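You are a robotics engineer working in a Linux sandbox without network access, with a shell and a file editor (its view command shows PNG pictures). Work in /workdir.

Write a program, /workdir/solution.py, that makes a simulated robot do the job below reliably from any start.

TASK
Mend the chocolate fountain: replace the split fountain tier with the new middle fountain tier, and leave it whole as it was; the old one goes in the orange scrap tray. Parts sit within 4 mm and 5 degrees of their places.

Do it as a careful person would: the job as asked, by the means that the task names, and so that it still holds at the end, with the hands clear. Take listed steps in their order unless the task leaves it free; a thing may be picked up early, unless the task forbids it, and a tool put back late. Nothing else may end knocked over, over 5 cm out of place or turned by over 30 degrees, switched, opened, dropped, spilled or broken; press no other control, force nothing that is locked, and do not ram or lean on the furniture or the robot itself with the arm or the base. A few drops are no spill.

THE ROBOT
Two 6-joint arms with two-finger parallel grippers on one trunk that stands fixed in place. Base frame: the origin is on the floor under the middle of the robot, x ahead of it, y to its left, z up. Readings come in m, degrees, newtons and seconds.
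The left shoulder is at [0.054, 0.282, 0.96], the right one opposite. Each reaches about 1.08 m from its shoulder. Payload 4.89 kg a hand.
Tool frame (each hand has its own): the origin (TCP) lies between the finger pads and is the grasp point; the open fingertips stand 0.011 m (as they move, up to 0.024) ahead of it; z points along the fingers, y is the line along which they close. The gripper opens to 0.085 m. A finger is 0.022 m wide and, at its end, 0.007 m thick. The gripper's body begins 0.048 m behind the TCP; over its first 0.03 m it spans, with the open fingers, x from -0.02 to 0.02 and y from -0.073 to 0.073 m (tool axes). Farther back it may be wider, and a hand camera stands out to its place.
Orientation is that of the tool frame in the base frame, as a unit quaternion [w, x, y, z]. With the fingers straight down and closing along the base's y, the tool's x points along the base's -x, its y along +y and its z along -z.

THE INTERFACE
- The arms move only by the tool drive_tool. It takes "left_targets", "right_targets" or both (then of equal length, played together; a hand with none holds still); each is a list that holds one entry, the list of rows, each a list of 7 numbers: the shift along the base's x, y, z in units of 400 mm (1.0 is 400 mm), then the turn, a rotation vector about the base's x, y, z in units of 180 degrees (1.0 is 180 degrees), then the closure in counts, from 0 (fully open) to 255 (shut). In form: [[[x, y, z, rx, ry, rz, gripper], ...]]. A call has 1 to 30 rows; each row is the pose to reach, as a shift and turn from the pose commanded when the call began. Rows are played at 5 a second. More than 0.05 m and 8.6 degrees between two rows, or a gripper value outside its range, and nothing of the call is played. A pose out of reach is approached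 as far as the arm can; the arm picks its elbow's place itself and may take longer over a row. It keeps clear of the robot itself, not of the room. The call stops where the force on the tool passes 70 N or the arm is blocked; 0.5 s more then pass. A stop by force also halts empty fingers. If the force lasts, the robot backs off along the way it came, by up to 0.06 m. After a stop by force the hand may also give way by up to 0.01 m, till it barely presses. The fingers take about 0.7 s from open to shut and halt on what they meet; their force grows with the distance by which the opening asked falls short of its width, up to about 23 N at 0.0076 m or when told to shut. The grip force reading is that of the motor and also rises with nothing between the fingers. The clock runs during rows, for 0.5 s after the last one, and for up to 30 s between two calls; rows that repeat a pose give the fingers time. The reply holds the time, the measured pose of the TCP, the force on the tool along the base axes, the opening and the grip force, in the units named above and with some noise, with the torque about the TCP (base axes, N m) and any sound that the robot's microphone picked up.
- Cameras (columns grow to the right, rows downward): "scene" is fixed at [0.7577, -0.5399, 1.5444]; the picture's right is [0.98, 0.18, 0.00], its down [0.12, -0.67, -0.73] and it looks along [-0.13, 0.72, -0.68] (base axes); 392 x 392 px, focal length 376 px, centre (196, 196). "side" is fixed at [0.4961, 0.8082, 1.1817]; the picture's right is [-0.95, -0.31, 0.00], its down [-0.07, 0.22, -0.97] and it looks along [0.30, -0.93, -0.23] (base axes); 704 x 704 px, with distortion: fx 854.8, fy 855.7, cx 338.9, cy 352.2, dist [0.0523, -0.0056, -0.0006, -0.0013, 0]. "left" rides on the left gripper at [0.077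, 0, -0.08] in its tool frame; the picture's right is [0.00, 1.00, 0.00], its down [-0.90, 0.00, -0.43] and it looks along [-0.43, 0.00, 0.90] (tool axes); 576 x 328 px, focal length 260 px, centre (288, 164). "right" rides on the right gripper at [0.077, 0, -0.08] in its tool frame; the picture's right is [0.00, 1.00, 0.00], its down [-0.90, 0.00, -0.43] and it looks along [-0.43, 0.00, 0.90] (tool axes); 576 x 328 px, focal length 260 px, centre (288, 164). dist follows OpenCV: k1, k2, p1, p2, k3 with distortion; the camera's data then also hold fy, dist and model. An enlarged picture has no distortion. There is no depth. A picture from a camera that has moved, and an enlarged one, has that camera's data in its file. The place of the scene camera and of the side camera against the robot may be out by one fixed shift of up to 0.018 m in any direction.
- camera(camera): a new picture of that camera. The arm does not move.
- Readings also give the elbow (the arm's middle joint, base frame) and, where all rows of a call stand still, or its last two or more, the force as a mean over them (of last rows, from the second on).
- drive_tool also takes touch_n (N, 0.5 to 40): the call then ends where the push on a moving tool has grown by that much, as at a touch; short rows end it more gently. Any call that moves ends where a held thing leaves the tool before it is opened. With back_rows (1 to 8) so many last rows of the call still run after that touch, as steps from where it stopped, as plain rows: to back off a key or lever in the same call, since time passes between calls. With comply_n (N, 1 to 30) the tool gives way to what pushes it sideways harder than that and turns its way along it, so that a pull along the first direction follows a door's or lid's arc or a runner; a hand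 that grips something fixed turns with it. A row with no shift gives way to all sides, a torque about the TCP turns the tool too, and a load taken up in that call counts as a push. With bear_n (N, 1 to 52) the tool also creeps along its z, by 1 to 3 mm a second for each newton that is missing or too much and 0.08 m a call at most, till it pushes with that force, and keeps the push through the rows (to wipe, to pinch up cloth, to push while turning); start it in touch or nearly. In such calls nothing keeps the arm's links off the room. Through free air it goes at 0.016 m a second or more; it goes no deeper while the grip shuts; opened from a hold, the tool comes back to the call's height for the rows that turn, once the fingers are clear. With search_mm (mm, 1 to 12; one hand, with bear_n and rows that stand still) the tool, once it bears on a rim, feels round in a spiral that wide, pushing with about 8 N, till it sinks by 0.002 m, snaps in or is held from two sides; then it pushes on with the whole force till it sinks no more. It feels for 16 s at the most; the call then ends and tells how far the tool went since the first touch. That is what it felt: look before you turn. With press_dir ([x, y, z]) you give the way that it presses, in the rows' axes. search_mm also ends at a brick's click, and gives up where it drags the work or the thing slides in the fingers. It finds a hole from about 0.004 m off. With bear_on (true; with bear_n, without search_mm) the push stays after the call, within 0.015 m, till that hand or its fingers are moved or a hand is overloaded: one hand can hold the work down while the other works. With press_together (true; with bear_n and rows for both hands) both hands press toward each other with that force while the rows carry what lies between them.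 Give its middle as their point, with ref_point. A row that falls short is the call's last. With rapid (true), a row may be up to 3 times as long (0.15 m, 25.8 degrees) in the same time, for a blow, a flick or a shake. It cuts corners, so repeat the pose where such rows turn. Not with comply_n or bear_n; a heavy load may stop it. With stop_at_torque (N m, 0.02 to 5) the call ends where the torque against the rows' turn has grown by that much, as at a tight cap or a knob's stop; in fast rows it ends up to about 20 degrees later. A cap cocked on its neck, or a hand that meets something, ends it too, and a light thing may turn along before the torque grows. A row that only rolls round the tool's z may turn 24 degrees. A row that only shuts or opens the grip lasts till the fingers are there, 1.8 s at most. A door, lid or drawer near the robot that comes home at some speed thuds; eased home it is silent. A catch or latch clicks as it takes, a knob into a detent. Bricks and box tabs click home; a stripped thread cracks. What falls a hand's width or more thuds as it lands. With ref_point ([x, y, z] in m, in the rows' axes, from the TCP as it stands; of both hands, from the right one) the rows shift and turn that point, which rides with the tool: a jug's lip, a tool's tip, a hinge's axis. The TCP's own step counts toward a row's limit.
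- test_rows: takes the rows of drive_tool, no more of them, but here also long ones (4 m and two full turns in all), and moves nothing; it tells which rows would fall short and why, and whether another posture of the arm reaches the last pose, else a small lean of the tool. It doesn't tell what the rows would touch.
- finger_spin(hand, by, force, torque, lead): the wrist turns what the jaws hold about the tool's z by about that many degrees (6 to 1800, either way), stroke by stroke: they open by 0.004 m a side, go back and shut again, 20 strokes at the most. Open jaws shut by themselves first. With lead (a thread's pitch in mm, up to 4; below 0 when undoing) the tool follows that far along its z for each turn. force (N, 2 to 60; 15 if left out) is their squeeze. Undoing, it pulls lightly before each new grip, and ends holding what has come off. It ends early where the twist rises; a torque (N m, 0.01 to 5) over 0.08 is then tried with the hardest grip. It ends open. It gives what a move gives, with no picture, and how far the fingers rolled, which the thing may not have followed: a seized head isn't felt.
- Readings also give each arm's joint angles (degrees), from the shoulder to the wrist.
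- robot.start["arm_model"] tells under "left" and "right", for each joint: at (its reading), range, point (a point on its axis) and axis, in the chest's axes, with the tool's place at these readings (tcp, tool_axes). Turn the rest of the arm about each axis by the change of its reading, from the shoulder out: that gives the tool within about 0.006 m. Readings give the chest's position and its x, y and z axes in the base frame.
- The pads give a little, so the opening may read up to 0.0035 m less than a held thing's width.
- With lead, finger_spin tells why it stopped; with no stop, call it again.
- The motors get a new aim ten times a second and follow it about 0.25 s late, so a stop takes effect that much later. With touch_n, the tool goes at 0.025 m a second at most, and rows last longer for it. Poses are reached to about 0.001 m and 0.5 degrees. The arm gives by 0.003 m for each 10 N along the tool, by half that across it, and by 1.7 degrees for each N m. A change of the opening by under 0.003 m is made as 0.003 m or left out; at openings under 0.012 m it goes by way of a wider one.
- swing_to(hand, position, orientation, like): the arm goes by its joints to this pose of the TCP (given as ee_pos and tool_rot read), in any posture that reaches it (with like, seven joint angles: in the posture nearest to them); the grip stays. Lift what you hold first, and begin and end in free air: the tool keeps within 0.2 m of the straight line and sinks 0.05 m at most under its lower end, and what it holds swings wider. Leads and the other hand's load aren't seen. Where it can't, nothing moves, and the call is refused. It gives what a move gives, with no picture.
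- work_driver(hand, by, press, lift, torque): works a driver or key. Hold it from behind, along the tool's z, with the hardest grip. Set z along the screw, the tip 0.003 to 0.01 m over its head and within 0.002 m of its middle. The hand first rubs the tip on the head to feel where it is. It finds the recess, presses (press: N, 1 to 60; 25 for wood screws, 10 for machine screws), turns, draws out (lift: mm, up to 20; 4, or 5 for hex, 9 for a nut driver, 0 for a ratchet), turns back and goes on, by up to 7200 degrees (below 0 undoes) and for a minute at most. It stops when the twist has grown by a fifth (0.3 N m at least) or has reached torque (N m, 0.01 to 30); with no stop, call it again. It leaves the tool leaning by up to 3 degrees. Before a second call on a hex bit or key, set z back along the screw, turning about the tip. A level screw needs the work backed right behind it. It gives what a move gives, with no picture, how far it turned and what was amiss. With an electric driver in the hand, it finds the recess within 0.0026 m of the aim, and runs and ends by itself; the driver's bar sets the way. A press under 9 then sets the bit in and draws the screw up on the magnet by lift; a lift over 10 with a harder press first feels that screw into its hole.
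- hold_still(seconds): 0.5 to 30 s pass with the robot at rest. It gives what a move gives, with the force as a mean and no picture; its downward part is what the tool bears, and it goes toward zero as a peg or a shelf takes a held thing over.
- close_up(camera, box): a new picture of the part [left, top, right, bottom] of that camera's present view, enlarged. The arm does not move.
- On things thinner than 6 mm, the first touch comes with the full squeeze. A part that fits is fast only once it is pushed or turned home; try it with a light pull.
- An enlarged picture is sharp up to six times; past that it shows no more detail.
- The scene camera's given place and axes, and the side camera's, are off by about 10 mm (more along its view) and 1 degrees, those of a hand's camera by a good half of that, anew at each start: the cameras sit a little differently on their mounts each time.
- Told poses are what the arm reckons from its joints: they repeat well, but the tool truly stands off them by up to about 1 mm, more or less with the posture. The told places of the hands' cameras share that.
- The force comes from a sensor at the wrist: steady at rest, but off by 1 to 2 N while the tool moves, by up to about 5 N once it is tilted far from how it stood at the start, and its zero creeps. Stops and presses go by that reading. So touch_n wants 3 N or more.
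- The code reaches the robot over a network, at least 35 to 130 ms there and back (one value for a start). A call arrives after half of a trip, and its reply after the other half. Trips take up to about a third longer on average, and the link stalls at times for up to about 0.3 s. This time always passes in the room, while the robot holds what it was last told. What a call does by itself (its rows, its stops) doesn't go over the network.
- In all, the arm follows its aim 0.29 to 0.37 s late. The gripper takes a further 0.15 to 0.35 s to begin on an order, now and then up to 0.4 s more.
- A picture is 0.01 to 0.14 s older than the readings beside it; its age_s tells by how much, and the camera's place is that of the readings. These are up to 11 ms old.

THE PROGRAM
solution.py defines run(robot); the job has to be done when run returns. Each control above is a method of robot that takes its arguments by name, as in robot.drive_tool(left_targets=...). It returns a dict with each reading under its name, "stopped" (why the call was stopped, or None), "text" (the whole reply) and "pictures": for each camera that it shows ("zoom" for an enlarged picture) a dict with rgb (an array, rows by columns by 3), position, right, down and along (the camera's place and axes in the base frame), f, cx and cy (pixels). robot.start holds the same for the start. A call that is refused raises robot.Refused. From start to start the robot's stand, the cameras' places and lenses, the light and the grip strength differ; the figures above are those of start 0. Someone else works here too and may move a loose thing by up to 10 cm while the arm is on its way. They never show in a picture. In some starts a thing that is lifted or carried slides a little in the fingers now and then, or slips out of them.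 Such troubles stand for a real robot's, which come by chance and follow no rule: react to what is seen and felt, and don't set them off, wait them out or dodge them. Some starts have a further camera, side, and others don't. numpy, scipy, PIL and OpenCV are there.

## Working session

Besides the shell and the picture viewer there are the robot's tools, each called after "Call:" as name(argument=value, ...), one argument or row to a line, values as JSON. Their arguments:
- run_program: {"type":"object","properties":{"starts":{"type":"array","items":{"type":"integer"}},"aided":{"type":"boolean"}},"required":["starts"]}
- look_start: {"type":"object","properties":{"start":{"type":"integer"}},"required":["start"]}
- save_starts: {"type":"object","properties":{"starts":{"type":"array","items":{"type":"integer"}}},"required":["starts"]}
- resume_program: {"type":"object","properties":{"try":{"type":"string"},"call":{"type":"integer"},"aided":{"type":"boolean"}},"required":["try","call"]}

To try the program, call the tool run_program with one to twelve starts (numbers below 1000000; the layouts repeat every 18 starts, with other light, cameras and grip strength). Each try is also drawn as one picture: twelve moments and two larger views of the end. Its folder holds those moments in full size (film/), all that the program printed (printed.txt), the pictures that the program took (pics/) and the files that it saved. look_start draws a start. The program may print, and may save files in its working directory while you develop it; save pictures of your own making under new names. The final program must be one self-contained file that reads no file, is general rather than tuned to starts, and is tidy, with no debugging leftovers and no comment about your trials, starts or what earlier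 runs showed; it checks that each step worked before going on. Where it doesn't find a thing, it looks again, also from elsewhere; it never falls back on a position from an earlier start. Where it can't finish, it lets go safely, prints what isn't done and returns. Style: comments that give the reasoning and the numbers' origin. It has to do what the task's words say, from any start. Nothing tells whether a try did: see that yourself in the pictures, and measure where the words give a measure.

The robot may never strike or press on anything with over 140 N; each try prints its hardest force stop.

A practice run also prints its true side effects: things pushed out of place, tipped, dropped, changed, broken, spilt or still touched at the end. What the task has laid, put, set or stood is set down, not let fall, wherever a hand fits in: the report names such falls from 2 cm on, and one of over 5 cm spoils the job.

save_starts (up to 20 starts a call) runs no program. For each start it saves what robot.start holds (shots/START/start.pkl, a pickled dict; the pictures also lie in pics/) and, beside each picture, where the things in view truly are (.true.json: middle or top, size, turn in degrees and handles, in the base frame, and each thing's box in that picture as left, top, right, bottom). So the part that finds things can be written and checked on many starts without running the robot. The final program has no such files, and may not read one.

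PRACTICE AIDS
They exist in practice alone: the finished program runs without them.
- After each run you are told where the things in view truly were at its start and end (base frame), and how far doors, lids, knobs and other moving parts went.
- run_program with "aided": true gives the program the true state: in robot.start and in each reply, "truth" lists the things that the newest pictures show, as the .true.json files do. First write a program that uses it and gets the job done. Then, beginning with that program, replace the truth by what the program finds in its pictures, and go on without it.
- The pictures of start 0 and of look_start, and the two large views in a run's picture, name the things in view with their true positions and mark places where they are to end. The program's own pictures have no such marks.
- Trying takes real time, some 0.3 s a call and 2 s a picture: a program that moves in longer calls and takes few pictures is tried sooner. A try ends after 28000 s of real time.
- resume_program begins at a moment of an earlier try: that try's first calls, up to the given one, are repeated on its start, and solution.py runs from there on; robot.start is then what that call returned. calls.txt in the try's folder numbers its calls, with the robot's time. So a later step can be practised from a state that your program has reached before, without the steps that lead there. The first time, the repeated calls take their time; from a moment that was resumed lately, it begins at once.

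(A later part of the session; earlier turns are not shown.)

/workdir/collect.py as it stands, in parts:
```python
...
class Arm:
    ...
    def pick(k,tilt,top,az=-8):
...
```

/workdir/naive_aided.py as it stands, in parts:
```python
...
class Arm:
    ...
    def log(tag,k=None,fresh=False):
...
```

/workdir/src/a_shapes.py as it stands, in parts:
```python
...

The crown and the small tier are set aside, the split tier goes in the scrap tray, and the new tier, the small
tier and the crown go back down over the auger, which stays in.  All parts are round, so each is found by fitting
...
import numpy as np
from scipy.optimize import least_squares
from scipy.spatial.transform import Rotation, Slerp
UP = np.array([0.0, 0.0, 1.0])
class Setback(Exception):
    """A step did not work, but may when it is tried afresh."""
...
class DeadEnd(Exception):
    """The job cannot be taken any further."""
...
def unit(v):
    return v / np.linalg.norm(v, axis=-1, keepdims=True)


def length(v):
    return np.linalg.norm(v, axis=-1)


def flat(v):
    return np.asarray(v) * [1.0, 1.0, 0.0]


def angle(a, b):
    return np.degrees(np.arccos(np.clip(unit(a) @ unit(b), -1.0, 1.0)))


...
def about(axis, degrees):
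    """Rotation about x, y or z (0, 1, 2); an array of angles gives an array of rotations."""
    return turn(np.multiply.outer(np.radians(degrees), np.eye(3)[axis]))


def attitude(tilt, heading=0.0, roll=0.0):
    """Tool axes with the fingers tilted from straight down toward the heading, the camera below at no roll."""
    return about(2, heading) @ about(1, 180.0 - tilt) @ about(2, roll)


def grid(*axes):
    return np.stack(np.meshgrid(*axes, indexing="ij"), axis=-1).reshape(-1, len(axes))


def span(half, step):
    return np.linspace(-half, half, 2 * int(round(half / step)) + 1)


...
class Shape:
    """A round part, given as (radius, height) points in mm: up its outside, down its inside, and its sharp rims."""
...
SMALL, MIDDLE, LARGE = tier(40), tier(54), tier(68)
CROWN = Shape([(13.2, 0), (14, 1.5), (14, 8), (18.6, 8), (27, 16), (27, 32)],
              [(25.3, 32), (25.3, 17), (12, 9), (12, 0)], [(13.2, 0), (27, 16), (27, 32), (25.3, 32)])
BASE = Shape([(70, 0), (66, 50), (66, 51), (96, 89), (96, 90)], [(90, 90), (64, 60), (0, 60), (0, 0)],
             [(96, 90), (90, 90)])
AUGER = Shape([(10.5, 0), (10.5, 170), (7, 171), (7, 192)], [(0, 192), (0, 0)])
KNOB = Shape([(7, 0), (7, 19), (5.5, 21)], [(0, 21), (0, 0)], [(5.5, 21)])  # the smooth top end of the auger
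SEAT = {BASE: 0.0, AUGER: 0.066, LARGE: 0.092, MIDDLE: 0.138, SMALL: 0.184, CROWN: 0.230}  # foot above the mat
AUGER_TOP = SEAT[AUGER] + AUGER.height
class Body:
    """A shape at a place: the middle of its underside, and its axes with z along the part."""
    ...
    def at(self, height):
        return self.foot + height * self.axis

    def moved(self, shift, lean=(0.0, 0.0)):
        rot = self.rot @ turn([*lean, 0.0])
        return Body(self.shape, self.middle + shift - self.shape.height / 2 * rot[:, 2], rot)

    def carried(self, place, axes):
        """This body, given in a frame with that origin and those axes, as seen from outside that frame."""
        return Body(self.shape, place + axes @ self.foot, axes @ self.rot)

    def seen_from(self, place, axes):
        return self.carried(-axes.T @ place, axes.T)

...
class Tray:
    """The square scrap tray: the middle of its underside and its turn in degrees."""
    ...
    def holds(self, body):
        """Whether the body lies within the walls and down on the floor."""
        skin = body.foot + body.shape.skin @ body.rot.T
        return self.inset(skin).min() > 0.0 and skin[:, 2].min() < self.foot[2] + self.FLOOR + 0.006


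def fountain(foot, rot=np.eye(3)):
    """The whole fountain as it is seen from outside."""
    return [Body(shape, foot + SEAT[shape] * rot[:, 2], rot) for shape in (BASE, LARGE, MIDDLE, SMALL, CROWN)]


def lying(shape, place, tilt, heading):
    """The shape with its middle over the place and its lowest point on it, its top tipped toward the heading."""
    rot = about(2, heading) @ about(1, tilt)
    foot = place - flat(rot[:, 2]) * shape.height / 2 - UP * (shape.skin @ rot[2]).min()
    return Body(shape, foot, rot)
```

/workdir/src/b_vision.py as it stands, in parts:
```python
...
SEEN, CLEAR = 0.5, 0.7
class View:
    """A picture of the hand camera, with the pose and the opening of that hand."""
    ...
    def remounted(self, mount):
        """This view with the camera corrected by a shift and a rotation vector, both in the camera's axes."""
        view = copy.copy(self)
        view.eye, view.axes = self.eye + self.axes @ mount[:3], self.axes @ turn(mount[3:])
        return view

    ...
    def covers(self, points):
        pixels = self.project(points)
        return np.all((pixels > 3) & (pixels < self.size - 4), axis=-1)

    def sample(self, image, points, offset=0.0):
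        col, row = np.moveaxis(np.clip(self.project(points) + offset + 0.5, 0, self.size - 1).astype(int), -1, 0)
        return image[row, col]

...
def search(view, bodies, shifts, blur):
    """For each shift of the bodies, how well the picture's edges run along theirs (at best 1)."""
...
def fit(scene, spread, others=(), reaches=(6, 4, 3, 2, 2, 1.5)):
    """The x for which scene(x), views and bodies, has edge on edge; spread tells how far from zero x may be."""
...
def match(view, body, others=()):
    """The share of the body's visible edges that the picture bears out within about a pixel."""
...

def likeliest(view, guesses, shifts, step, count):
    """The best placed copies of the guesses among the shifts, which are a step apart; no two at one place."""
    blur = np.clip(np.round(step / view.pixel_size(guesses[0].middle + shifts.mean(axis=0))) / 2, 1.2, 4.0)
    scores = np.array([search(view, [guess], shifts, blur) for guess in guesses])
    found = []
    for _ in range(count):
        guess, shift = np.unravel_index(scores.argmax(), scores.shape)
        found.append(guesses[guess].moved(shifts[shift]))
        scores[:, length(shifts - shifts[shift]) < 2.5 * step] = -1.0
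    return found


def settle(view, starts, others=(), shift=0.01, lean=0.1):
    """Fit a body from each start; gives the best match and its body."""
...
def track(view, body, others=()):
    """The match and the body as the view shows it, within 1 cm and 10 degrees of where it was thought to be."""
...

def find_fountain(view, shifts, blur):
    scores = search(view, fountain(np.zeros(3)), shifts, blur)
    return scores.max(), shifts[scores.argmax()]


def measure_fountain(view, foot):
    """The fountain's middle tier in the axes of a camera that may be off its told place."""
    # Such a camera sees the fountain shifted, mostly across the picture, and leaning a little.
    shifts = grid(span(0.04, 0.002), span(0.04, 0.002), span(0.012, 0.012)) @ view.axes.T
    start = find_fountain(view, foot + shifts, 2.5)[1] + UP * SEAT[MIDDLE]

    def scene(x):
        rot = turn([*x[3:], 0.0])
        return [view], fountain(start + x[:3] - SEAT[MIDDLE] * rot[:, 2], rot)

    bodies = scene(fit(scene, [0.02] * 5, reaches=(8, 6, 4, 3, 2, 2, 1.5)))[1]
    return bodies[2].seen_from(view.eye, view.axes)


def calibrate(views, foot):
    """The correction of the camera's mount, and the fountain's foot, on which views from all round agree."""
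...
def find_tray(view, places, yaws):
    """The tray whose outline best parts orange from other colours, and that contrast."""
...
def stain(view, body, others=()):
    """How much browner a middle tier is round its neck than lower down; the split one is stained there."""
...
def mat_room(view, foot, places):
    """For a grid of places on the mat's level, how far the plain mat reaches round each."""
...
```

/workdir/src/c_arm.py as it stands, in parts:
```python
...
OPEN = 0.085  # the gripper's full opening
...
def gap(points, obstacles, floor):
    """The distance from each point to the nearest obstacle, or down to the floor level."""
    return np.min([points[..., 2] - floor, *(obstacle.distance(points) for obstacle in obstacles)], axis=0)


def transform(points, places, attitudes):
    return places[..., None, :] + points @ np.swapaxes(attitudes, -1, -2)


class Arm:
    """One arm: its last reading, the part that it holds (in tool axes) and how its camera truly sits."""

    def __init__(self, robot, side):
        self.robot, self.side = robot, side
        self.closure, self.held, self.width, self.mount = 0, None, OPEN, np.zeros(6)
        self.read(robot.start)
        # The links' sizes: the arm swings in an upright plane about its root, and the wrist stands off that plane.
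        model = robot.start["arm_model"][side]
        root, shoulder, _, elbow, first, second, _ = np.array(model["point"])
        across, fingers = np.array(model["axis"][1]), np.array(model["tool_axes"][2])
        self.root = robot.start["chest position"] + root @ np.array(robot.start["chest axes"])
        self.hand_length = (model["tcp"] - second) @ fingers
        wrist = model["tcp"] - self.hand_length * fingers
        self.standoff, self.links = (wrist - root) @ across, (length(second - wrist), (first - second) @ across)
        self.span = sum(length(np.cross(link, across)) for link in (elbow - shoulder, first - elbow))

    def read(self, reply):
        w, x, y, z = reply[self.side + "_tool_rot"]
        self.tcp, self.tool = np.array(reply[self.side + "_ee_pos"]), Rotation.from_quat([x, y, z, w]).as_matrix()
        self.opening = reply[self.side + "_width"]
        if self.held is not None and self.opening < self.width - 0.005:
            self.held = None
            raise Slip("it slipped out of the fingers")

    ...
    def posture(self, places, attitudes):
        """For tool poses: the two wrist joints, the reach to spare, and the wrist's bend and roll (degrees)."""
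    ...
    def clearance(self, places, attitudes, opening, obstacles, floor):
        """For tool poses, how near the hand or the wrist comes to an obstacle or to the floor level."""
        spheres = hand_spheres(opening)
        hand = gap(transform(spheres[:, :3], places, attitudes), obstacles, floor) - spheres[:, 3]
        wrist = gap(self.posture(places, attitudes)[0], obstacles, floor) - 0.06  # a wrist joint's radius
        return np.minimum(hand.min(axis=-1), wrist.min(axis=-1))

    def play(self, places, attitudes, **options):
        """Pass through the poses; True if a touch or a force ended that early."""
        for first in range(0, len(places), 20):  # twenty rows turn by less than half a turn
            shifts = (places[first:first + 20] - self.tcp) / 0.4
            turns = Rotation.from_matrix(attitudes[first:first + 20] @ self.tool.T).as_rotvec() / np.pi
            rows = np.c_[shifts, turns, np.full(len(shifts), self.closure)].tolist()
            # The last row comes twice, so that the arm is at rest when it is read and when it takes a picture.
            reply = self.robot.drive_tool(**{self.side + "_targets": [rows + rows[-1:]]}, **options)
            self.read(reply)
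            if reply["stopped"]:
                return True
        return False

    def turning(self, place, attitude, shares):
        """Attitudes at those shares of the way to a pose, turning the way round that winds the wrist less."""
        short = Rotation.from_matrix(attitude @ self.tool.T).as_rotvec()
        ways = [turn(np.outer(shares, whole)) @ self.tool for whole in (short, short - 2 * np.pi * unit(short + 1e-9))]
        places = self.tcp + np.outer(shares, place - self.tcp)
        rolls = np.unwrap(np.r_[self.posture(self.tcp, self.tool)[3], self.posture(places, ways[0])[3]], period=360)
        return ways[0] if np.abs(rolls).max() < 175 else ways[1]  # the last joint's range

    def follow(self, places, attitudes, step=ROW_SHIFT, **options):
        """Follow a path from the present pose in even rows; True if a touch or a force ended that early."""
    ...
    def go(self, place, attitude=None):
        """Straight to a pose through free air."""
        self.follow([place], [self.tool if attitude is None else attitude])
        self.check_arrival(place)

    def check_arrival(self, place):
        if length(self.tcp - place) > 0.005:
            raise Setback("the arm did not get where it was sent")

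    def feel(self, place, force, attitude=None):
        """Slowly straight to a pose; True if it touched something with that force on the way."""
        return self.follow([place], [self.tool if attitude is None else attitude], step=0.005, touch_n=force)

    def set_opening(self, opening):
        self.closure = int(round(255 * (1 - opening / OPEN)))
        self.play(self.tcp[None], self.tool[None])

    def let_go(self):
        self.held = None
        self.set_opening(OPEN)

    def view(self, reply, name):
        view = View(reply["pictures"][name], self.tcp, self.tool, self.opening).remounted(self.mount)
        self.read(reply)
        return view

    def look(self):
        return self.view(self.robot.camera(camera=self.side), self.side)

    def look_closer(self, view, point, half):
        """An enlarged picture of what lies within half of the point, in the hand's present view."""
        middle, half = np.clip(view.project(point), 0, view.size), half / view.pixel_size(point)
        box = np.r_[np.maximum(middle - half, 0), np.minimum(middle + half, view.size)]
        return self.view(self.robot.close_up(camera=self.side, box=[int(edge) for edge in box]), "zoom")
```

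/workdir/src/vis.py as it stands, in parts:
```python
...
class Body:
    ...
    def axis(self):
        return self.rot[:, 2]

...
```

```bash
cd /workdir && python3 - <<'EOF'
p='src/c_arm.py'; s=open(p).read()
s=s.replace('''        view = View(reply["pictures"][name], self.tcp, self.tool, self.opening).remounted(self.mount)
        self.read(reply)
        return view
''','''        self.read(reply)
        return View(reply["pictures"][name], self.tcp, self.tool, self.opening).remounted(self.mount)
''')
s=s.replace('''        # The links' sizes''','''        camera = robot.start["pictures"][side]
        self.eye, self.gaze = (camera["position"] - self.tcp) @ self.tool, np.array(camera["along"]) @ self.tool
        # The links' sizes''')
open(p,'w').write(s)
EOF
cat > src/d_job.py <<'EOF'
# ---------------------------------------------------------------- the job

PARTS = {"crown": CROWN, "small tier": SMALL, "split tier": MIDDLE, "new tier": MIDDLE}
WHOLE = ("new tier", "small tier", "crown")  # what belongs on the large tier, from below

# How each shape is gripped: the height on its axis, its width there, and the fingers' slant from the axis.  With a
# slant the auger passes beside the palm, and the camera has the part and what is under it in view.
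GRIPS = {CROWN: (0.031, 0.054, 30), SMALL: (0.051, 0.038, 45), MIDDLE: (0.051, 0.038, 45)}
# The tilts at which each shape comes to rest when it has fallen over, from its outline.
FALLEN = {CROWN: (51, 180), SMALL: (111,), MIDDLE: (123,)}

KEEP_OFF = Shape([(100, 0), (100, 258)], [(0, 258), (0, 0)])  # round the bowl and up to the auger's top
BACK_OFF = 0.07  # from here the fingers come in along their length; it puts the hand above any loose part
OVER = 0.012  # a carried part clears the auger by this much
MAX_SETBACKS = 12


def hold(shape, slant, roll):
    """The shape in tool axes when it is gripped at that slant."""
    tool = attitude(slant, roll=roll)
    return Body(shape, np.zeros(3)).seen_from(GRIPS[shape][0] * UP - 0.003 * tool[:, 2], tool)


class Job:
    """What is known of the scene, and the steps that change it."""

    def __init__(self, robot):
        self.arms = {side: Arm(robot, side) for side in ("left", "right")}
        self.arm = self.arms["left"]
        self.foot = None  # the middle of the fountain's underside, and so the level of the mat
        self.knob = np.zeros(3)  # how far the auger's top is off the fountain's axis
        self.parts = dict.fromkeys(PARTS)  # each part's body as last seen; None while it is missing
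        self.tray = self.places = self.room = self.in_hand = None
        self.lost = set()

    # What is where

    def seat(self, name):
        return Body(PARTS[name], self.foot + UP * SEAT[PARTS[name]])

    def on_fountain(self, body):
        """Whether the body is on the auger, seated or not."""
        return body is not None and length(flat(body.middle - self.foot)) < 0.035

    def seated(self, name):
        body = self.parts[name]  # inside the task's 4 mm and 5 degrees; a spigot that misses its neck is 8 mm high
        return body is not None and length(body.foot - self.seat(name).foot) < 0.0035 and angle(body.axis, UP) < 4

    def scrapped(self):
        return None not in (self.tray, self.parts["split tier"]) and self.tray.holds(self.parts["split tier"])

    def bodies(self, without=None):
        fixed = [Body(shape, self.foot + UP * SEAT[shape]) for shape in (BASE, LARGE)]
        return fixed + [body for name, body in self.parts.items() if body is not None and name != without]

    def obstacles(self, without=None):
        auger = Body(AUGER, self.foot + UP * SEAT[AUGER])
        return [auger, *self.bodies(without), *([self.tray] if self.tray else [])]

    # Moving about

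    def travel(self, place, tool):
        """To a pose along a straight line as seen from above, over whatever is in the way."""
        arm, obstacles = self.arm, self.obstacles()
        shares = np.linspace(0.0, 1.0, 31)
        line, attitudes = arm.tcp + np.outer(shares, place - arm.tcp), arm.turning(place, tool, shares)
        heights = self.foot[2] + np.arange(0.05, 0.55, 0.005)
        poses = flat(line) + heights[:, None, None] * UP
        level = self.foot[2] + MIDDLE.height  # any loose part may have been moved to anywhere
        free = arm.clearance(poses, attitudes, arm.opening, obstacles, level) > 0.015
        if arm.held is not None:
            skin = transform(arm.held.foot + arm.held.shape.skin @ arm.held.rot.T, poses, attitudes)
            free &= gap(skin, [Body(KEEP_OFF, self.foot)], level).min(axis=-1) > OVER - 0.003
        lowest = maximum_filter1d(np.where(free, heights[0], heights[:, None] + 0.005).max(axis=0), 3)
        if arm.held is None:  # only a part is kept low, where a fall would do it no harm
            lowest = np.maximum(lowest, line[:, 2])
        arm.follow(np.vstack([flat(line) + np.outer(lowest, UP), place]), np.concatenate([attitudes, tool[None]]))
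        arm.check_arrival(place)

    def watch(self, point, tilt, distance, swing=0.0):
        """A view of the point from the arm's side, or swung round it, from that far or as far as keeps clear."""
        arm = self.arm
        tool = attitude(tilt, arm.heading(point) + swing)
        places = point - tool @ arm.eye - np.outer(distance + np.arange(0.0, 0.3, 0.02), tool @ arm.gaze)
        clear = arm.clearance(places, tool, OPEN, self.obstacles(), self.foot[2] + MIDDLE.height) > 0.03
        self.travel(places[clear.argmax()], tool)
        return arm.look()

    def withdraw(self):
        """Open the hand and draw it back the way that the fingers came in."""
        self.arm.let_go()
        self.arm.go(self.arm.tcp - BACK_OFF * self.arm.tool[:, 2])

    # Finding things

    def find_fountain(self):
        """Look along the table until the fountain is seen, by the arm on its side, and measure it."""
        for side, y, heading in (("left", 0.25, 0), ("left", 0.1, 0), ("right", -0.15, 0), ("left", 0.45, 20)):
            for other in self.arms.values():
                if other.side != side:  # beside its own shoulder, out of the working arm's way
                    other.go(other.root + [0.34, 0.0, 0.26], attitude(0))
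            self.arm = self.arms[side]
            self.arm.go(self.arm.root * UP + [0.58, y, 0.26], attitude(18, heading))  # well above any table
            foot = spot_fountain(self.arm.look())
            if foot is not None and foot[1] * np.sign(y) > -0.1 and self.measure_fountain(foot):
                return
        raise DeadEnd("the fountain was not found")

    def measure_fountain(self, foot):
        """Calibrate the hand camera on the fountain; False if the close views don't bear the fountain out."""
        arm, views = self.arm, []
        self.foot, arm.mount = foot, np.zeros(6)
        self.parts.update({name: self.seat(name) for name in ("split tier", "small tier", "crown")})
        middle = foot + 0.18 * UP
        # Rolling the camera tells its shift and turn from the fountain's place; swinging round gives the depth.
        for tilt, swing, roll in ((25, 0, 0), (25, 0, 70), (55, 35, 0), (55, -25, 0), (25, 0, -70)):
            tool = attitude(tilt, arm.heading(foot) + swing, roll)
            self.travel(middle - 0.21 * tool[:, 2], tool)
            views.append(arm.look_closer(arm.look(), middle, 0.11))
        arm.mount, self.foot = calibrate(views, foot)
        self.parts.update({name: self.seat(name) for name in ("split tier", "small tier", "crown")})
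        bodies = fountain(self.foot)
        return all(np.mean([match(view.remounted(arm.mount), body, bodies) for body in bodies]) > SEEN
                   for view in views)

    def recognise(self, name, view, score, body):
        """Take the body for that part if the picture bears it out and it is no other part."""
        others = self.bodies(without=name)
        if score < SEEN or any(length(other.middle - body.middle) < 0.025 for other in others):
            return False
        if body.shape is MIDDLE and not self.on_fountain(body):  # the split tier reads 0.15 to 0.4, the new one 0
            tint = stain(view, body, others)
            if tint is not None and (tint > 0.1) != (name == "split tier"):
                return False
        self.parts[name] = body
        return True

    def recheck(self, name, view):
        """See a part again; it may have been moved by 10 cm."""
        body, others = self.parts[name], self.bodies(without=name)
        if self.recognise(name, view, *track(view, body, others)):
            return
        starts = likeliest(view, [body], grid(span(0.12, 0.003), span(0.12, 0.003), [0.0]), 0.003, 4)
        if not self.recognise(name, view, *track(view, settle(view, starts, others)[1], others)):
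            self.parts[name] = None
            raise Setback(f"the {name} is not where it was")

    def recheck_tray(self, view):
        """Whether the tray is still in its place; if it is clearly elsewhere, that is noted."""
        tray = self.tray
        here = find_tray(view, tray.foot + grid(span(0.012, 0.003), span(0.012, 0.003), [0.0]), [tray.yaw])[0]
        best, found = find_tray(view, tray.foot + grid(span(0.12, 0.003), span(0.12, 0.003), [0.0]),
                                tray.yaw + span(20, 5))
        if best > 1.5 * here + 0.02:
            self.tray = found
        return self.tray is tray

    def look_for_tray(self, view):
        score, tray = find_tray(view, self.foot + grid(span(0.35, 0.008), span(0.6, 0.008), [0.0]), span(40, 10))
        if score > 0.24:  # the tray gives 0.35 or more, any other corner under 0.2
            near = tray.foot + grid(span(0.012, 0.002), span(0.012, 0.002), [0.0])
            self.tray = find_tray(self.arm.look_closer(view, tray.foot, 0.12), near, tray.yaw + span(8, 2))[1]

    def look_for(self, name, view, fallen):
        """Search the table in this view for a part, standing or fallen; the best places are looked at closer."""
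        shape, others = PARTS[name], self.bodies()
        places = grid(span(0.36, 0.004), span(0.6, 0.004), [0.0])
        places = places[view.covers(self.foot + places + 0.02 * UP) & (length(places) > 0.09)]
        for body in others[2:]:
            places = places[length(flat(self.foot + places - body.middle)) > body.shape.radius]
        poses = [(tilt, heading) for tilt in FALLEN[shape] for heading in range(0, 360 if tilt < 180 else 1, 15)]
        guesses = [lying(shape, self.foot, *pose) for pose in (poses if fallen else [(0, 0)])]
        for start in likeliest(view, guesses, places, 0.004, 3, apart=0.05):
            if match(view, settle(view, [start], others, shift=0.004)[1], others) > 0.3:
                close = self.arm.look_closer(view, start.middle, 0.08)
                if self.recognise(name, close, *track(close, start, others)):
                    return

    def look_over_fountain(self):
        """See whether a missing part is on the auger, and how the auger leans."""
        point = self.foot + 0.2 * UP
        view = self.arm.look_closer(self.watch(point, 25, 0.26), point, 0.1)
        for name in self.missing():
            seat, others = self.seat(name), self.bodies()
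            shifts = grid(span(0.02, 0.002), span(0.02, 0.002), np.arange(0.138 - SEAT[seat.shape], 0.14, 0.002))
            score, body = track(view, settle(view, likeliest(view, [seat], shifts, 0.002, 3), others)[1], others)
            if self.on_fountain(body):
                self.recognise(name, view, score, body)
        upright = Body(KNOB, self.foot + (AUGER_TOP - KNOB.height) * UP)
        starts = likeliest(view, [upright], grid(span(0.026, 0.001), span(0.026, 0.001), [0.0]), 0.001, 3)
        score, knob = settle(view, starts, self.bodies(), shift=0.001)
        self.knob = flat(knob.at(KNOB.height) - self.foot) if score > SEEN else np.zeros(3)

    def missing(self):
        return [name for name, body in self.parts.items() if body is None and name not in self.lost]

    def survey(self):
        """Find the tray and every missing part, from further places round the fountain as long as one is unseen."""
        for ahead, aside, tilt, distance in ((0.0, 0.0, 12, 0.6), (0.0, 0.25, 5, 0.42), (0.0, -0.25, 10, 0.42),
                                             (0.15, 0.15, 5, 0.5), (0.15, -0.15, 15, 0.5)):
            view = self.watch(self.foot + [ahead, aside, 0.0], tilt, distance)
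            if self.room is None:
                self.places = (self.foot + grid(span(0.25, 0.005), span(0.5, 0.005), [0.0])).reshape(101, -1, 3)
                self.room = mat_room(view, self.foot, self.places)
            if self.tray is None:
                self.look_for_tray(view)
            for fallen in (False, True):
                for name in self.missing():
                    self.look_for(name, view, fallen)
            if self.tray and not self.missing():
                return
        self.lost.update(self.missing())

    # Planning

    def free_place(self, name):
        """A place on plain mat near the fountain, with room for the part and, on the arm's side, for the hand."""
        radius, obstacles = PARTS[name].radius, [Body(KEEP_OFF, self.foot), *self.obstacles(without=name)]
        behind = self.places + 0.1 * unit(flat(self.arm.root - self.places))
        apart = np.min([gap(points + 0.02 * UP, obstacles, -np.inf) for points in (self.places, behind)], axis=0)
        merit = (2 * np.minimum(self.room - radius, 0.05) + np.minimum(apart - radius, 0.08)
                 - 0.2 * length(self.places - self.foot) - 0.1 * length(self.places - self.arm.root))
        return self.places.reshape(-1, 3)[merit.argmax()]

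    def best_pose(self, name, body, held):
        """Of the tool poses round its axis that hold the body so, the easiest: its cost, place and attitude."""
        arm, obstacles = self.arm, self.obstacles(without=name)
        attitudes = body.rot @ about(2, np.arange(0.0, 360.0, 7.5)) @ held.rot.T
        places = body.foot - attitudes @ held.foot
        back = places - BACK_OFF * attitudes[:, :, 2]
        floor = min(self.foot[2], (body.foot + body.shape.skin @ body.rot.T)[:, 2].min())
        coming = np.array([places, (places + back) / 2, back, back + 0.05 * UP, back + 0.12 * UP])
        lifting = np.array([places, places + 0.04 * UP, places + 0.1 * UP])
        room = np.minimum(arm.clearance(coming, attitudes, OPEN, [body, *obstacles], floor).min(axis=0),
                          arm.clearance(lifting, attitudes, GRIPS[body.shape][1], obstacles, floor).min(axis=0))
        _, spare, bend, roll = arm.posture(places, attitudes)
        # Best with the hand in the arm's plane, 8 mm of room and 4 cm of reach to spare.
        cost = ((bend / 30) ** 2 + (roll / 120) ** 2
                + (np.maximum(0.008 - room, 0) / 0.003) ** 2 + (np.maximum(0.04 - spare, 0) / 0.02) ** 2)
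        cost[(room < 0.002) | (spare < 0.012) | (np.abs(bend) > 65) | (np.abs(roll) > 165)
             | (attitudes[:, 2, 2] > 0.35)] = np.inf
        return cost.min(), places[cost.argmin()], attitudes[cost.argmin()]

    def rests(self, name, place):
        """How a part can be left at a place: standing, or else lying with its top toward the arm."""
        shape = PARTS[name]
        return [lying(shape, place, tilt, self.arm.heading(place) + 180) for tilt in (0, FALLEN[shape][0])]

    def plan(self, name, targets):
        """How to hold the part, so that it can be taken and be put at the earliest of the targets that any hold serves."""
        body = self.parts[name]
        picks = []
        for slant, roll in itertools.product(range(0, 181, 15), (0, 180)):
            held = hold(body.shape, slant, roll)
            cost, place, tool = self.best_pose(name, body, held)
            if np.isfinite(cost):
                picks.append((cost + ((slant - GRIPS[body.shape][2]) / 20) ** 2, held, place, tool))
        for target in targets:
            costs = [pick[0] + self.best_pose(name, target, pick[1])[0] for pick in picks]
            if np.isfinite(costs).any():
                return target, *picks[np.argmin(costs)][1:]
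        raise Setback(f"there is no room to take the {name}")

    # Handling

    def take(self, name, targets):
        """Grip the part and lift it clear; gives the target that the grip serves."""
        arm = self.arm
        for _ in range(4):
            planned = self.parts[name]
            target, held, place, tool = self.plan(name, targets)
            self.travel(place - BACK_OFF * tool[:, 2], tool)
            self.recheck(name, arm.look())
            body = self.parts[name]
            if length(body.middle - planned.middle) > 0.012 or angle(body.axis, planned.axis) > 10:
                continue
            if arm.feel(*aim(body, held, tool), force=6):
                raise Setback(f"the hand touched something on its way to the {name}")
            self.recheck(name, arm.look())
            if length(self.parts[name].middle - body.middle) < 0.004:
                break
            self.withdraw()
        else:
            raise Setback(f"the {name} does not stay in its place")
        body, self.parts[name] = self.parts[name], None
        # 1 cm short of its width gives the full squeeze, yet the fingers can't close on the auger if the part slips.
        arm.width = GRIPS[body.shape][1]
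        arm.set_opening(arm.width - 0.01)
        if abs(arm.opening - arm.width) > 0.004:
            raise Setback(f"the fingers did not close on the {name}")
        arm.held, self.in_hand = body.seen_from(arm.tcp, arm.tool), name
        arm.held = arm.held.moved([0.0, -arm.held.at(GRIPS[body.shape][0])[1], 0.0])  # the fingers centre it
        self.lift()
        return target

    def lift(self):
        """Raise the held part off the auger, or out from under the bowl's rim and off the table."""
        arm, load = self.arm, self.arm.load
        bottom = (load.foot + load.shape.skin @ load.rot.T)[:, 2].min() - self.foot[2]
        outward = flat(load.middle - self.foot)
        overlap = KEEP_OFF.radius + load.shape.radius + 0.01 - length(outward)
        if overlap > 0 and bottom > 0.04:
            arm.go(arm.tcp + (AUGER_TOP + OVER - bottom) * UP)
            return
        if overlap > 0:
            arm.go(arm.tcp + 0.004 * UP + overlap * unit(outward))
        arm.go(arm.tcp + max(0.06 - bottom, 0.0) * UP)

    def measure_load(self):
        """See how the part sits in the fingers, where it may have slid or swung; gives the view."""
        arm = self.arm
        view, others, load = arm.look(), self.bodies(), arm.load
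        score, body = track(view, load, others)
        if score < SEEN:
            swung = [arm.held.carried(np.zeros(3), rot).carried(arm.tcp, arm.tool) for rot in about(1, span(60, 6))]
            starts = likeliest(view, swung, grid(span(0.02, 0.002), [0.0], span(0.02, 0.002)) @ arm.tool.T, 0.002, 3)
            score, body = track(view, settle(view, starts, others)[1], others)
        if score >= SEEN:
            arm.held = body.seen_from(arm.tcp, arm.tool)
        return view

    def put(self, target):
        """Set the held part down as the target lies, let go, and see that it has stayed there."""
        arm, name = self.arm, self.in_hand
        cost, place, tool = self.best_pose(name, target, arm.held)
        if not np.isfinite(cost):
            raise Setback(f"there is no room to put the {name} down")
        threaded = self.on_fountain(target)
        # From over the auger's top and, with that caught in the spigot, to the axis; elsewhere from over the tray's rim.
        top = flat(self.knob) + (self.foot[2] + AUGER_TOP - target.foot[2]) * UP
        way = [top + OVER * UP, top - OVER * UP] if threaded else [0.04 * UP]
        self.travel(place + way[0], tool)
        view = self.measure_load()
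        if self.tray and self.tray.holds(target) and not self.recheck_tray(view):
            return
        for _ in range(4):
            place, tool = aim(target, arm.held, arm.tool)
            height = arm.tcp[2] - place[2]
            if height > way[0][2] - 0.01:
                arm.go(place + way[0], tool)
            ahead = [place + point for point in way[1:] if point[2] < height] + [place - 0.003 * UP]
            touched = arm.follow(ahead, [tool] * len(ahead), step=0.005, touch_n=4 if threaded else 3)
            if abs(arm.load.foot[2] - target.foot[2]) > 0.002 or not touched:
                self.measure_load()
            if arm.load.foot[2] - target.foot[2] < 0.003:
                break
            if touched:
                arm.go(arm.tcp + 0.008 * UP)
                self.measure_load()
        else:
            self.room = np.minimum(self.room, length(self.places - target.middle))
            raise Setback(f"something is in the way of the {name}")
        self.parts[name] = arm.load
        if threaded:
            self.knob = np.zeros(3)
        self.withdraw()
        self.recheck(name, arm.look())

    # The order of work

    def next_part(self):
        """The part to handle next, or None when all are in their places."""
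        right = list(itertools.takewhile(self.seated, WHOLE))
        wrong = [name for name, body in self.parts.items() if self.on_fountain(body) and name not in right]
        if wrong:
            return max(wrong, key=lambda name: self.parts[name].middle[2])
        if not self.scrapped() and self.tray and "split tier" not in self.lost:
            return "split tier"
        due = WHOLE[len(right):]
        return due[0] if due and due[0] not in self.lost else None

    def targets(self, name):
        """Where the part should go, best first; set aside, it is out of the way or can be gripped better."""
        aside = self.rests(name, self.free_place(name))
        if name == "split tier":
            return (self.rests(name, self.tray.foot + Tray.FLOOR * UP) if self.tray else []) + aside
        below = WHOLE[:WHOLE.index(name)]
        present = {other for other, body in self.parts.items() if other != name and self.on_fountain(body)}
        ready = present == set(below) and all(map(self.seated, below))
        return [self.seat(name)] * ready + aside

    def inspect(self):
        """Look the finished work over, and note where the parts are seen to be."""
        if self.scrapped():
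            view = self.watch(self.tray.foot, 15, 0.3)
            self.recheck_tray(view)
            self.recheck("split tier", self.arm.look_closer(view, self.tray.foot, 0.09))
        point = self.foot + 0.19 * UP
        view = self.arm.look_closer(self.watch(point, 35, 0.28), point, 0.09)
        for name in filter(self.seated, WHOLE):
            self.recheck(name, view)

    def step(self):
        """Do the next thing; False when nothing is left that can be done."""
        if self.arm.held is not None:
            self.put(self.targets(self.in_hand)[0])
        elif self.missing():
            self.survey()
        else:
            name = self.next_part()
            if name is None:
                self.inspect()
                return self.next_part() is not None
            print(f"Taking the {name}.")
            self.put(self.take(name, self.targets(name)))
        return True

    def set_aside(self):
        """Put whatever is in the hand down on a free place."""
        self.lift()
        name = self.in_hand
        rests = self.rests(name, self.free_place(name))
        self.put(min(rests, key=lambda rest: np.isinf(self.best_pose(name, rest, self.arm.held)[0])))

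    def recover(self):
        """After a setback: empty the hand, and trust nothing that lies loose until it is seen again."""
        if self.arm.held is not None:
            self.set_aside()
        else:
            self.withdraw()
        self.tray = None
        self.parts.update({name: None for name, body in self.parts.items() if not self.on_fountain(body)})
        self.look_over_fountain()
        self.survey()

    def mend(self):
        self.find_fountain()
        setbacks, upset = 0, False
        for _ in range(60):
            try:
                if upset:
                    self.recover()
                    upset = False
                if not self.step():
                    return
            except Setback as setback:
                print(f"Setback: {setback}.")
                setbacks, upset = setbacks + 1, True
                if setbacks > MAX_SETBACKS:
                    break
        raise DeadEnd("too many steps have failed")

    def left_undone(self):
        undone = [f"the {name} is not on its seat" for name in WHOLE if self.foot is None or not self.seated(name)]
        return undone + ["the split tier is not in the tray"] * (not self.scrapped())


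def run(robot):
    job = Job(robot)
    try:
        job.mend()
    except (DeadEnd, Setback, robot.Refused) as reason:
        print(f"Stopping: {reason}.")
    undone = job.left_undone()
    print("Not done: " + "; ".join(undone) + "." if undone else "The fountain is whole and the split tier is in the tray.")
EOF
python3 - <<'EOF'
p='/workdir/src/b_vision.py'; s=open(p).read()
s=s.replace('''def likeliest(view, guesses, shifts, step, count):''','''def likeliest(view, guesses, shifts, step, count, apart=0.0):''').replace("< 2.5 * step] = -1.0","< max(apart, 2.5 * step)] = -1.0")
s=s.replace('''def find_fountain(view, shifts, blur):
    scores = search(view, fountain(np.zeros(3)), shifts, blur)
    return scores.max(), shifts[scores.argmax()]
''','''def spot_fountain(view):
    """The rough foot of the fountain, anywhere in reach on a table of any usual height; None if it isn't seen."""
    red, green, blue = np.moveaxis(view.rgb.astype(float), 2, 0)
    reddish = (red > 2.0 * green) & (red > 1.8 * blue) & (green < blue + 0.15 * red) & (red > 40)
    feet = grid(np.arange(0.5, 1.1, 0.005), np.arange(-0.7, 0.7, 0.005), np.arange(0.6, 0.95, 0.02))
    fronts = feet + BASE.outside[0, 0] * unit(flat(view.eye - feet))  # where the red base would show under the bowl
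    feet = feet[view.covers(fronts) & (view.sample(cv2.dilate(reddish.astype(np.uint8), np.ones((15, 27))), fronts) > 0)]
    if len(feet) == 0:
        return None
    scores = search(view, fountain(np.zeros(3)), feet, 1.5)
    if scores.max() < 0.5:  # the fountain gives about 0.75, other things up to 0.4
        return None
    foot = feet[scores.argmax()]
    return foot + fit(lambda x: ([view], fountain(foot + x)), [0.02] * 3, reaches=(3, 3, 2, 2, 1.5))
''')
s=s.replace('''    shifts = grid(span(0.04, 0.002), span(0.04, 0.002), span(0.012, 0.012)) @ view.axes.T
    start = find_fountain(view, foot + shifts, 2.5)[1] + UP * SEAT[MIDDLE]
''','''    feet = foot + grid(span(0.04, 0.002), span(0.04, 0.002), span(0.012, 0.012)) @ view.axes.T
    start = feet[search(view, fountain(np.zeros(3)), feet, 2.5).argmax()] + UP * SEAT[MIDDLE]
''')
open(p,'w').write(s)
p='/workdir/src/a_shapes.py'; s=open(p).read()
s=s.replace('from scipy.optimize','from scipy.ndimage import maximum_filter1d\nfrom scipy.optimize')
open(p,'w').write(s)
p='/workdir/src/c_arm.py'; s=open(p).read()
s=s.replace('''class Arm:''','''def aim(body, held, tool):
    """The tool pose, turned least from the given attitude, at which the held part coincides with the body."""
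    tool = Rotation.align_vectors(body.axis, tool @ held.axis)[0].as_matrix() @ tool
    return body.foot - tool @ held.foot, tool


class Arm:''')
s=s.replace('''    def feel(self, place, force, attitude=None):
        """Slowly straight to a pose; True if it touched something with that force on the way."""
        return self.follow([place], [self.tool if attitude is None else attitude], step=0.005, touch_n=force)
''','''    def feel(self, places, tool, force):
        """Slowly through the places; True if the hand touched something with that force (N) on the way."""
        return self.follow(places, [tool] * len(places), step=0.005, touch_n=force)
''')
open(p,'w').write(s)
p='/workdir/src/d_job.py'; s=open(p).read()
s=s.replace('''            if arm.feel(*aim(body, held, tool), force=6):''','''            place, tool = aim(body, held, tool)
            if arm.feel([place], tool, 6):''')
s=s.replace("arm.follow(ahead, [tool] * len(ahead), step=0.005, touch_n=4 if threaded else 3)","arm.feel(ahead, tool, 4 if threaded else 3)")
open(p,'w').write(s)
EOF
cat > src/z_devtail.py <<'EOF'


# ======== DEV ONLY ========
import pickle as _pickle, time as _time, traceback as _tb
_LOG = open("log.txt", "w"); _DATA = []; _T = {}; _NOW = [0.0]
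np.set_printoptions(precision=4, suppress=True, linewidth=200)
def _log(*a): _LOG.write(f"{_NOW[0]:6.1f} " + " ".join(str(x) for x in a) + "\n"); _LOG.flush()
_print = print
def print(*a): _print(*a); _log("##", *a)
_NAMES = {"crown": "fountain crown", "small tier": "small fountain tier", "split tier": "split fountain tier", "new tier": "middle fountain tier"}
def _b(b): return "None" if b is None else f"{(b.middle*1e3).round(1)} t{angle(b.axis, UP):.1f}"
def _tr(name):
    t = _T.get(_NAMES.get(name, name))
    return "" if t is None else f" TRUE {(np.array(t.get('centre', t.get('top')))*1e3).round(1)} t{t.get('tilt')}"
_read = Arm.read
def _rd(self, reply):
    _NOW[0] = reply.get("time", 0)
    for t in reply.get("truth", []): _T[t["name"]] = t
    extra = [l for l in reply["text"].split("\n") if "heard" in l]
    if reply.get("stopped") or extra: _log("  stop:", str(reply.get("stopped"))[:70], extra, np.array(reply[self.side + "_ee_pos"]), reply[self.side + "_force"], reply[self.side + "_width"])
    _read(self, reply)
Arm.read = _rd
_view = Arm.view
def _vw(self, reply, name):
    v = _view(self, reply, name); v.idx = len(_DATA)
    _DATA.append(dict(tag=name, pic=reply["pictures"][name], p=self.tcp, R=self.tool, w=self.opening, m=self.mount, truth=dict(_T))); return v
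Arm.view = _vw
def _wrap(cls, name, show):
    f = getattr(cls, name)
    def g(self, *a, **k):
        t0 = _time.process_time(); r = f(self, *a, **k); _log(name, show(self, r, *a), f"{_time.process_time()-t0:.1f}s"); return r
    setattr(cls, name, g)
_wrap(Job, "measure_fountain", lambda s, r, f: (r, f, s.foot, (s.arm.mount*1e3).round(1)))
_wrap(Job, "recognise", lambda s, r, n, v, sc, b: f"#{v.idx} {n} {r} m{sc:.2f} {_b(b)}{_tr(n)}")
_wrap(Job, "look_for_tray", lambda s, r, v: f"#{v.idx} {s.tray and (s.tray.foot, s.tray.yaw)}{_tr('orange scrap tray')}")
_wrap(Job, "recheck_tray", lambda s, r, v: f"#{v.idx} {r} {s.tray.foot}")
_wrap(Job, "look_for", lambda s, r, n, v, f: f"#{v.idx} {n} fallen={f}")
_wrap(Job, "look_over_fountain", lambda s, r: f"knob {s.knob}{_tr('fountain auger')}")
_wrap(Job, "plan", lambda s, r, n, t: f"{n} -> {_b(r[0])} slant {angle(r[1].axis, -UP):.0f} at {r[2]} z {r[3][:, 2].round(2)} x {r[3][:, 0].round(2)}")
_wrap(Job, "measure_load", lambda s, r: f"#{r.idx} m{match(r, s.arm.load, s.bodies()):.2f} held {(s.arm.held.at(GRIPS[s.arm.held.shape][0])*1e3).round(1)} slant {angle(s.arm.held.axis, -UP):.1f} {_b(s.arm.load)}{_tr(s.in_hand)}")
_wrap(Arm, "feel", lambda s, r, p, t, f: f"{r} short {((s.tcp - p[-1])*1e3).round(1)}")
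_run = run
def run(robot):
    try: _run(robot)
    except Exception: _log(_tb.format_exc()); raise
    finally: _pickle.dump(_DATA, open("data.pkl", "wb")); _print("t", _NOW[0], "pics", len(_DATA))
EOF
cat > build.sh <<'EOF'
#!/bin/bash
# ./build.sh [extra dev files]; without arguments builds the final program
cd /workdir && cat src/[a-e]_*.py "$@" > solution.py && python3 -m py_compile solution.py && wc -l solution.py
EOF
chmod +x build.sh; ./build.sh src/z_devtail.py; python3 -c "import scipy,numpy; print(scipy.__version__,numpy.__version__)"
```

```text
1145 solution.py
1.16.1 2.3.5
```

Call:
run_program(
  starts=[0],
  aided=true,
)

```text
start 0: the program crashed; ended at 4 s after 3 calls; force stops 0; side effects: none; picture: runs/008_start0/film.png
truly, at the start (base frame, m): large fountain tier middle [0.84, 0.22, 0.868], turned -90.0 degrees; middle fountain tier middle [0.725, 0.02, 0.776], turned -90.0 degrees; small fountain tier middle [0.84, 0.22, 0.96], turned -90.0 degrees; fountain auger middle [0.84, 0.22, 0.911], turned -90.0 degrees; fountain crown middle [0.84, 0.22, 0.995], turned -90.0 degrees; split fountain tier middle [0.84, 0.22, 0.914], turned -90.0 degrees; orange scrap tray top [0.875, -0.115, 0.753], turned -90.0 degrees
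truly, at the end (base frame, m): large fountain tier middle [0.84, 0.22, 0.868], turned -90.0 degrees; middle fountain tier middle [0.725, 0.02, 0.776], turned -90.0 degrees; small fountain tier middle [0.84, 0.22, 0.96], turned -90.0 degrees; fountain auger middle [0.84, 0.22, 0.911], turned -90.0 degrees; fountain crown middle [0.84, 0.22, 0.995], turned -90.0 degrees; split fountain tier middle [0.84, 0.22, 0.914], turned -90.0 degrees; orange scrap tray top [0.875, -0.115, 0.753], turned -90.0 degrees
t 0 pics 0
Traceback (most recent call last):
  File "solution.py", line 1143, in run
    try: _run(robot)
         ~~~~^^^^^^^
  File "solution.py", line 1095, in run
    job.mend()
    ~~~~~~~~^^
  File "solution.py", line 1071, in mend
    self.find_fountain()
    ~~~~~~~~~~~~~~~~~~^^
  File "solution.py", line 747, in find_fountain
    foot = spot_fountain(self.arm.look())
                         ~~~~~~~~~~~~~^^
  File "solution.py", line 635, in look
    return self.view(self.robot.camera(camera=self.side), self.side)
           ~~~~~~~~~^^^^^^^^^^^^^^^^^^^^^^^^^^^^^^^^^^^^^^^^^^^^^^^^
  File "solution.py", line 1124, in _vw
    v = _view(self, reply, name); v.idx = len(_DATA)
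  File "solution.py", line 631, in view
    self.read(reply)
    ~~~~~~~~~^^^^^^^
  File "solution.py", line 1120, in _rd
    _read(self, reply)
    ~~~~~^^^^^^^^^^^^^
  File "solution.py", line 539, in read
    w, x, y, z = reply[self.side + "_tool_rot"]
                 ~~~~~^^^^^^^^^^^^^^^^^^^^^^^^^
KeyError: 'left_tool_rot'
```

```bash
cd /workdir && python3 - <<'EOF'
p='src/c_arm.py'; s=open(p).read()
s=s.replace('''        self.read(reply)
        return View(''','''        return View(''')
open(p,'w').write(s)
p='src/z_devtail.py'; s=open(p).read()
s=s.replace('''    v = _view(self, reply, name); v.idx''','''    for t in reply.get("truth", []): _T[t["name"]] = t
    v = _view(self, reply, name); v.idx''')
open(p,'w').write(s)
EOF
./build.sh src/z_devtail.py
```

```text
1145 solution.py
```

Call:
run_program(
  starts=[0],
  aided=true,
)

```text
start 0: the program ran to its end; ended at 168 s after 107 calls; force stops 0; side effects: none; picture: runs/009_start0/film.png
truly, at the start (base frame, m): large fountain tier middle [0.84, 0.22, 0.868], turned -90.0 degrees; middle fountain tier middle [0.725, 0.02, 0.776], turned -90.0 degrees; small fountain tier middle [0.84, 0.22, 0.96], turned -90.0 degrees; fountain auger middle [0.84, 0.22, 0.911], turned -90.0 degrees; fountain crown middle [0.84, 0.22, 0.995], turned -90.0 degrees; split fountain tier middle [0.84, 0.22, 0.914], turned -90.0 degrees; orange scrap tray top [0.875, -0.115, 0.753], turned -90.0 degrees
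truly, at the end (base frame, m): large fountain tier middle [0.84, 0.22, 0.868], turned -90.0 degrees; middle fountain tier middle [0.84, 0.22, 0.914], turned -75.0 degrees; small fountain tier middle [0.84, 0.22, 0.96], turned -90.0 degrees; fountain auger middle [0.84, 0.22, 0.911], turned -90.0 degrees; fountain crown middle [0.84, 0.219, 0.995], turned -89.0 degrees; split fountain tier middle [0.874, -0.116, 0.78], turned -108.0 degrees; orange scrap tray top [0.875, -0.115, 0.753], turned -90.0 degrees; chocolate fountain base middle [0.84, 0.22, 0.799], turned -90.0 degrees; fountain kit board middle [0.8, 0.22, 0.759], turned -90.0 degrees
Taking the crown.
Taking the small tier.
Taking the split tier.
Taking the new tier.
Taking the small tier.
Taking the crown.
The fountain is whole and the split tier is in the tray.
t 167.7 pics 42
```

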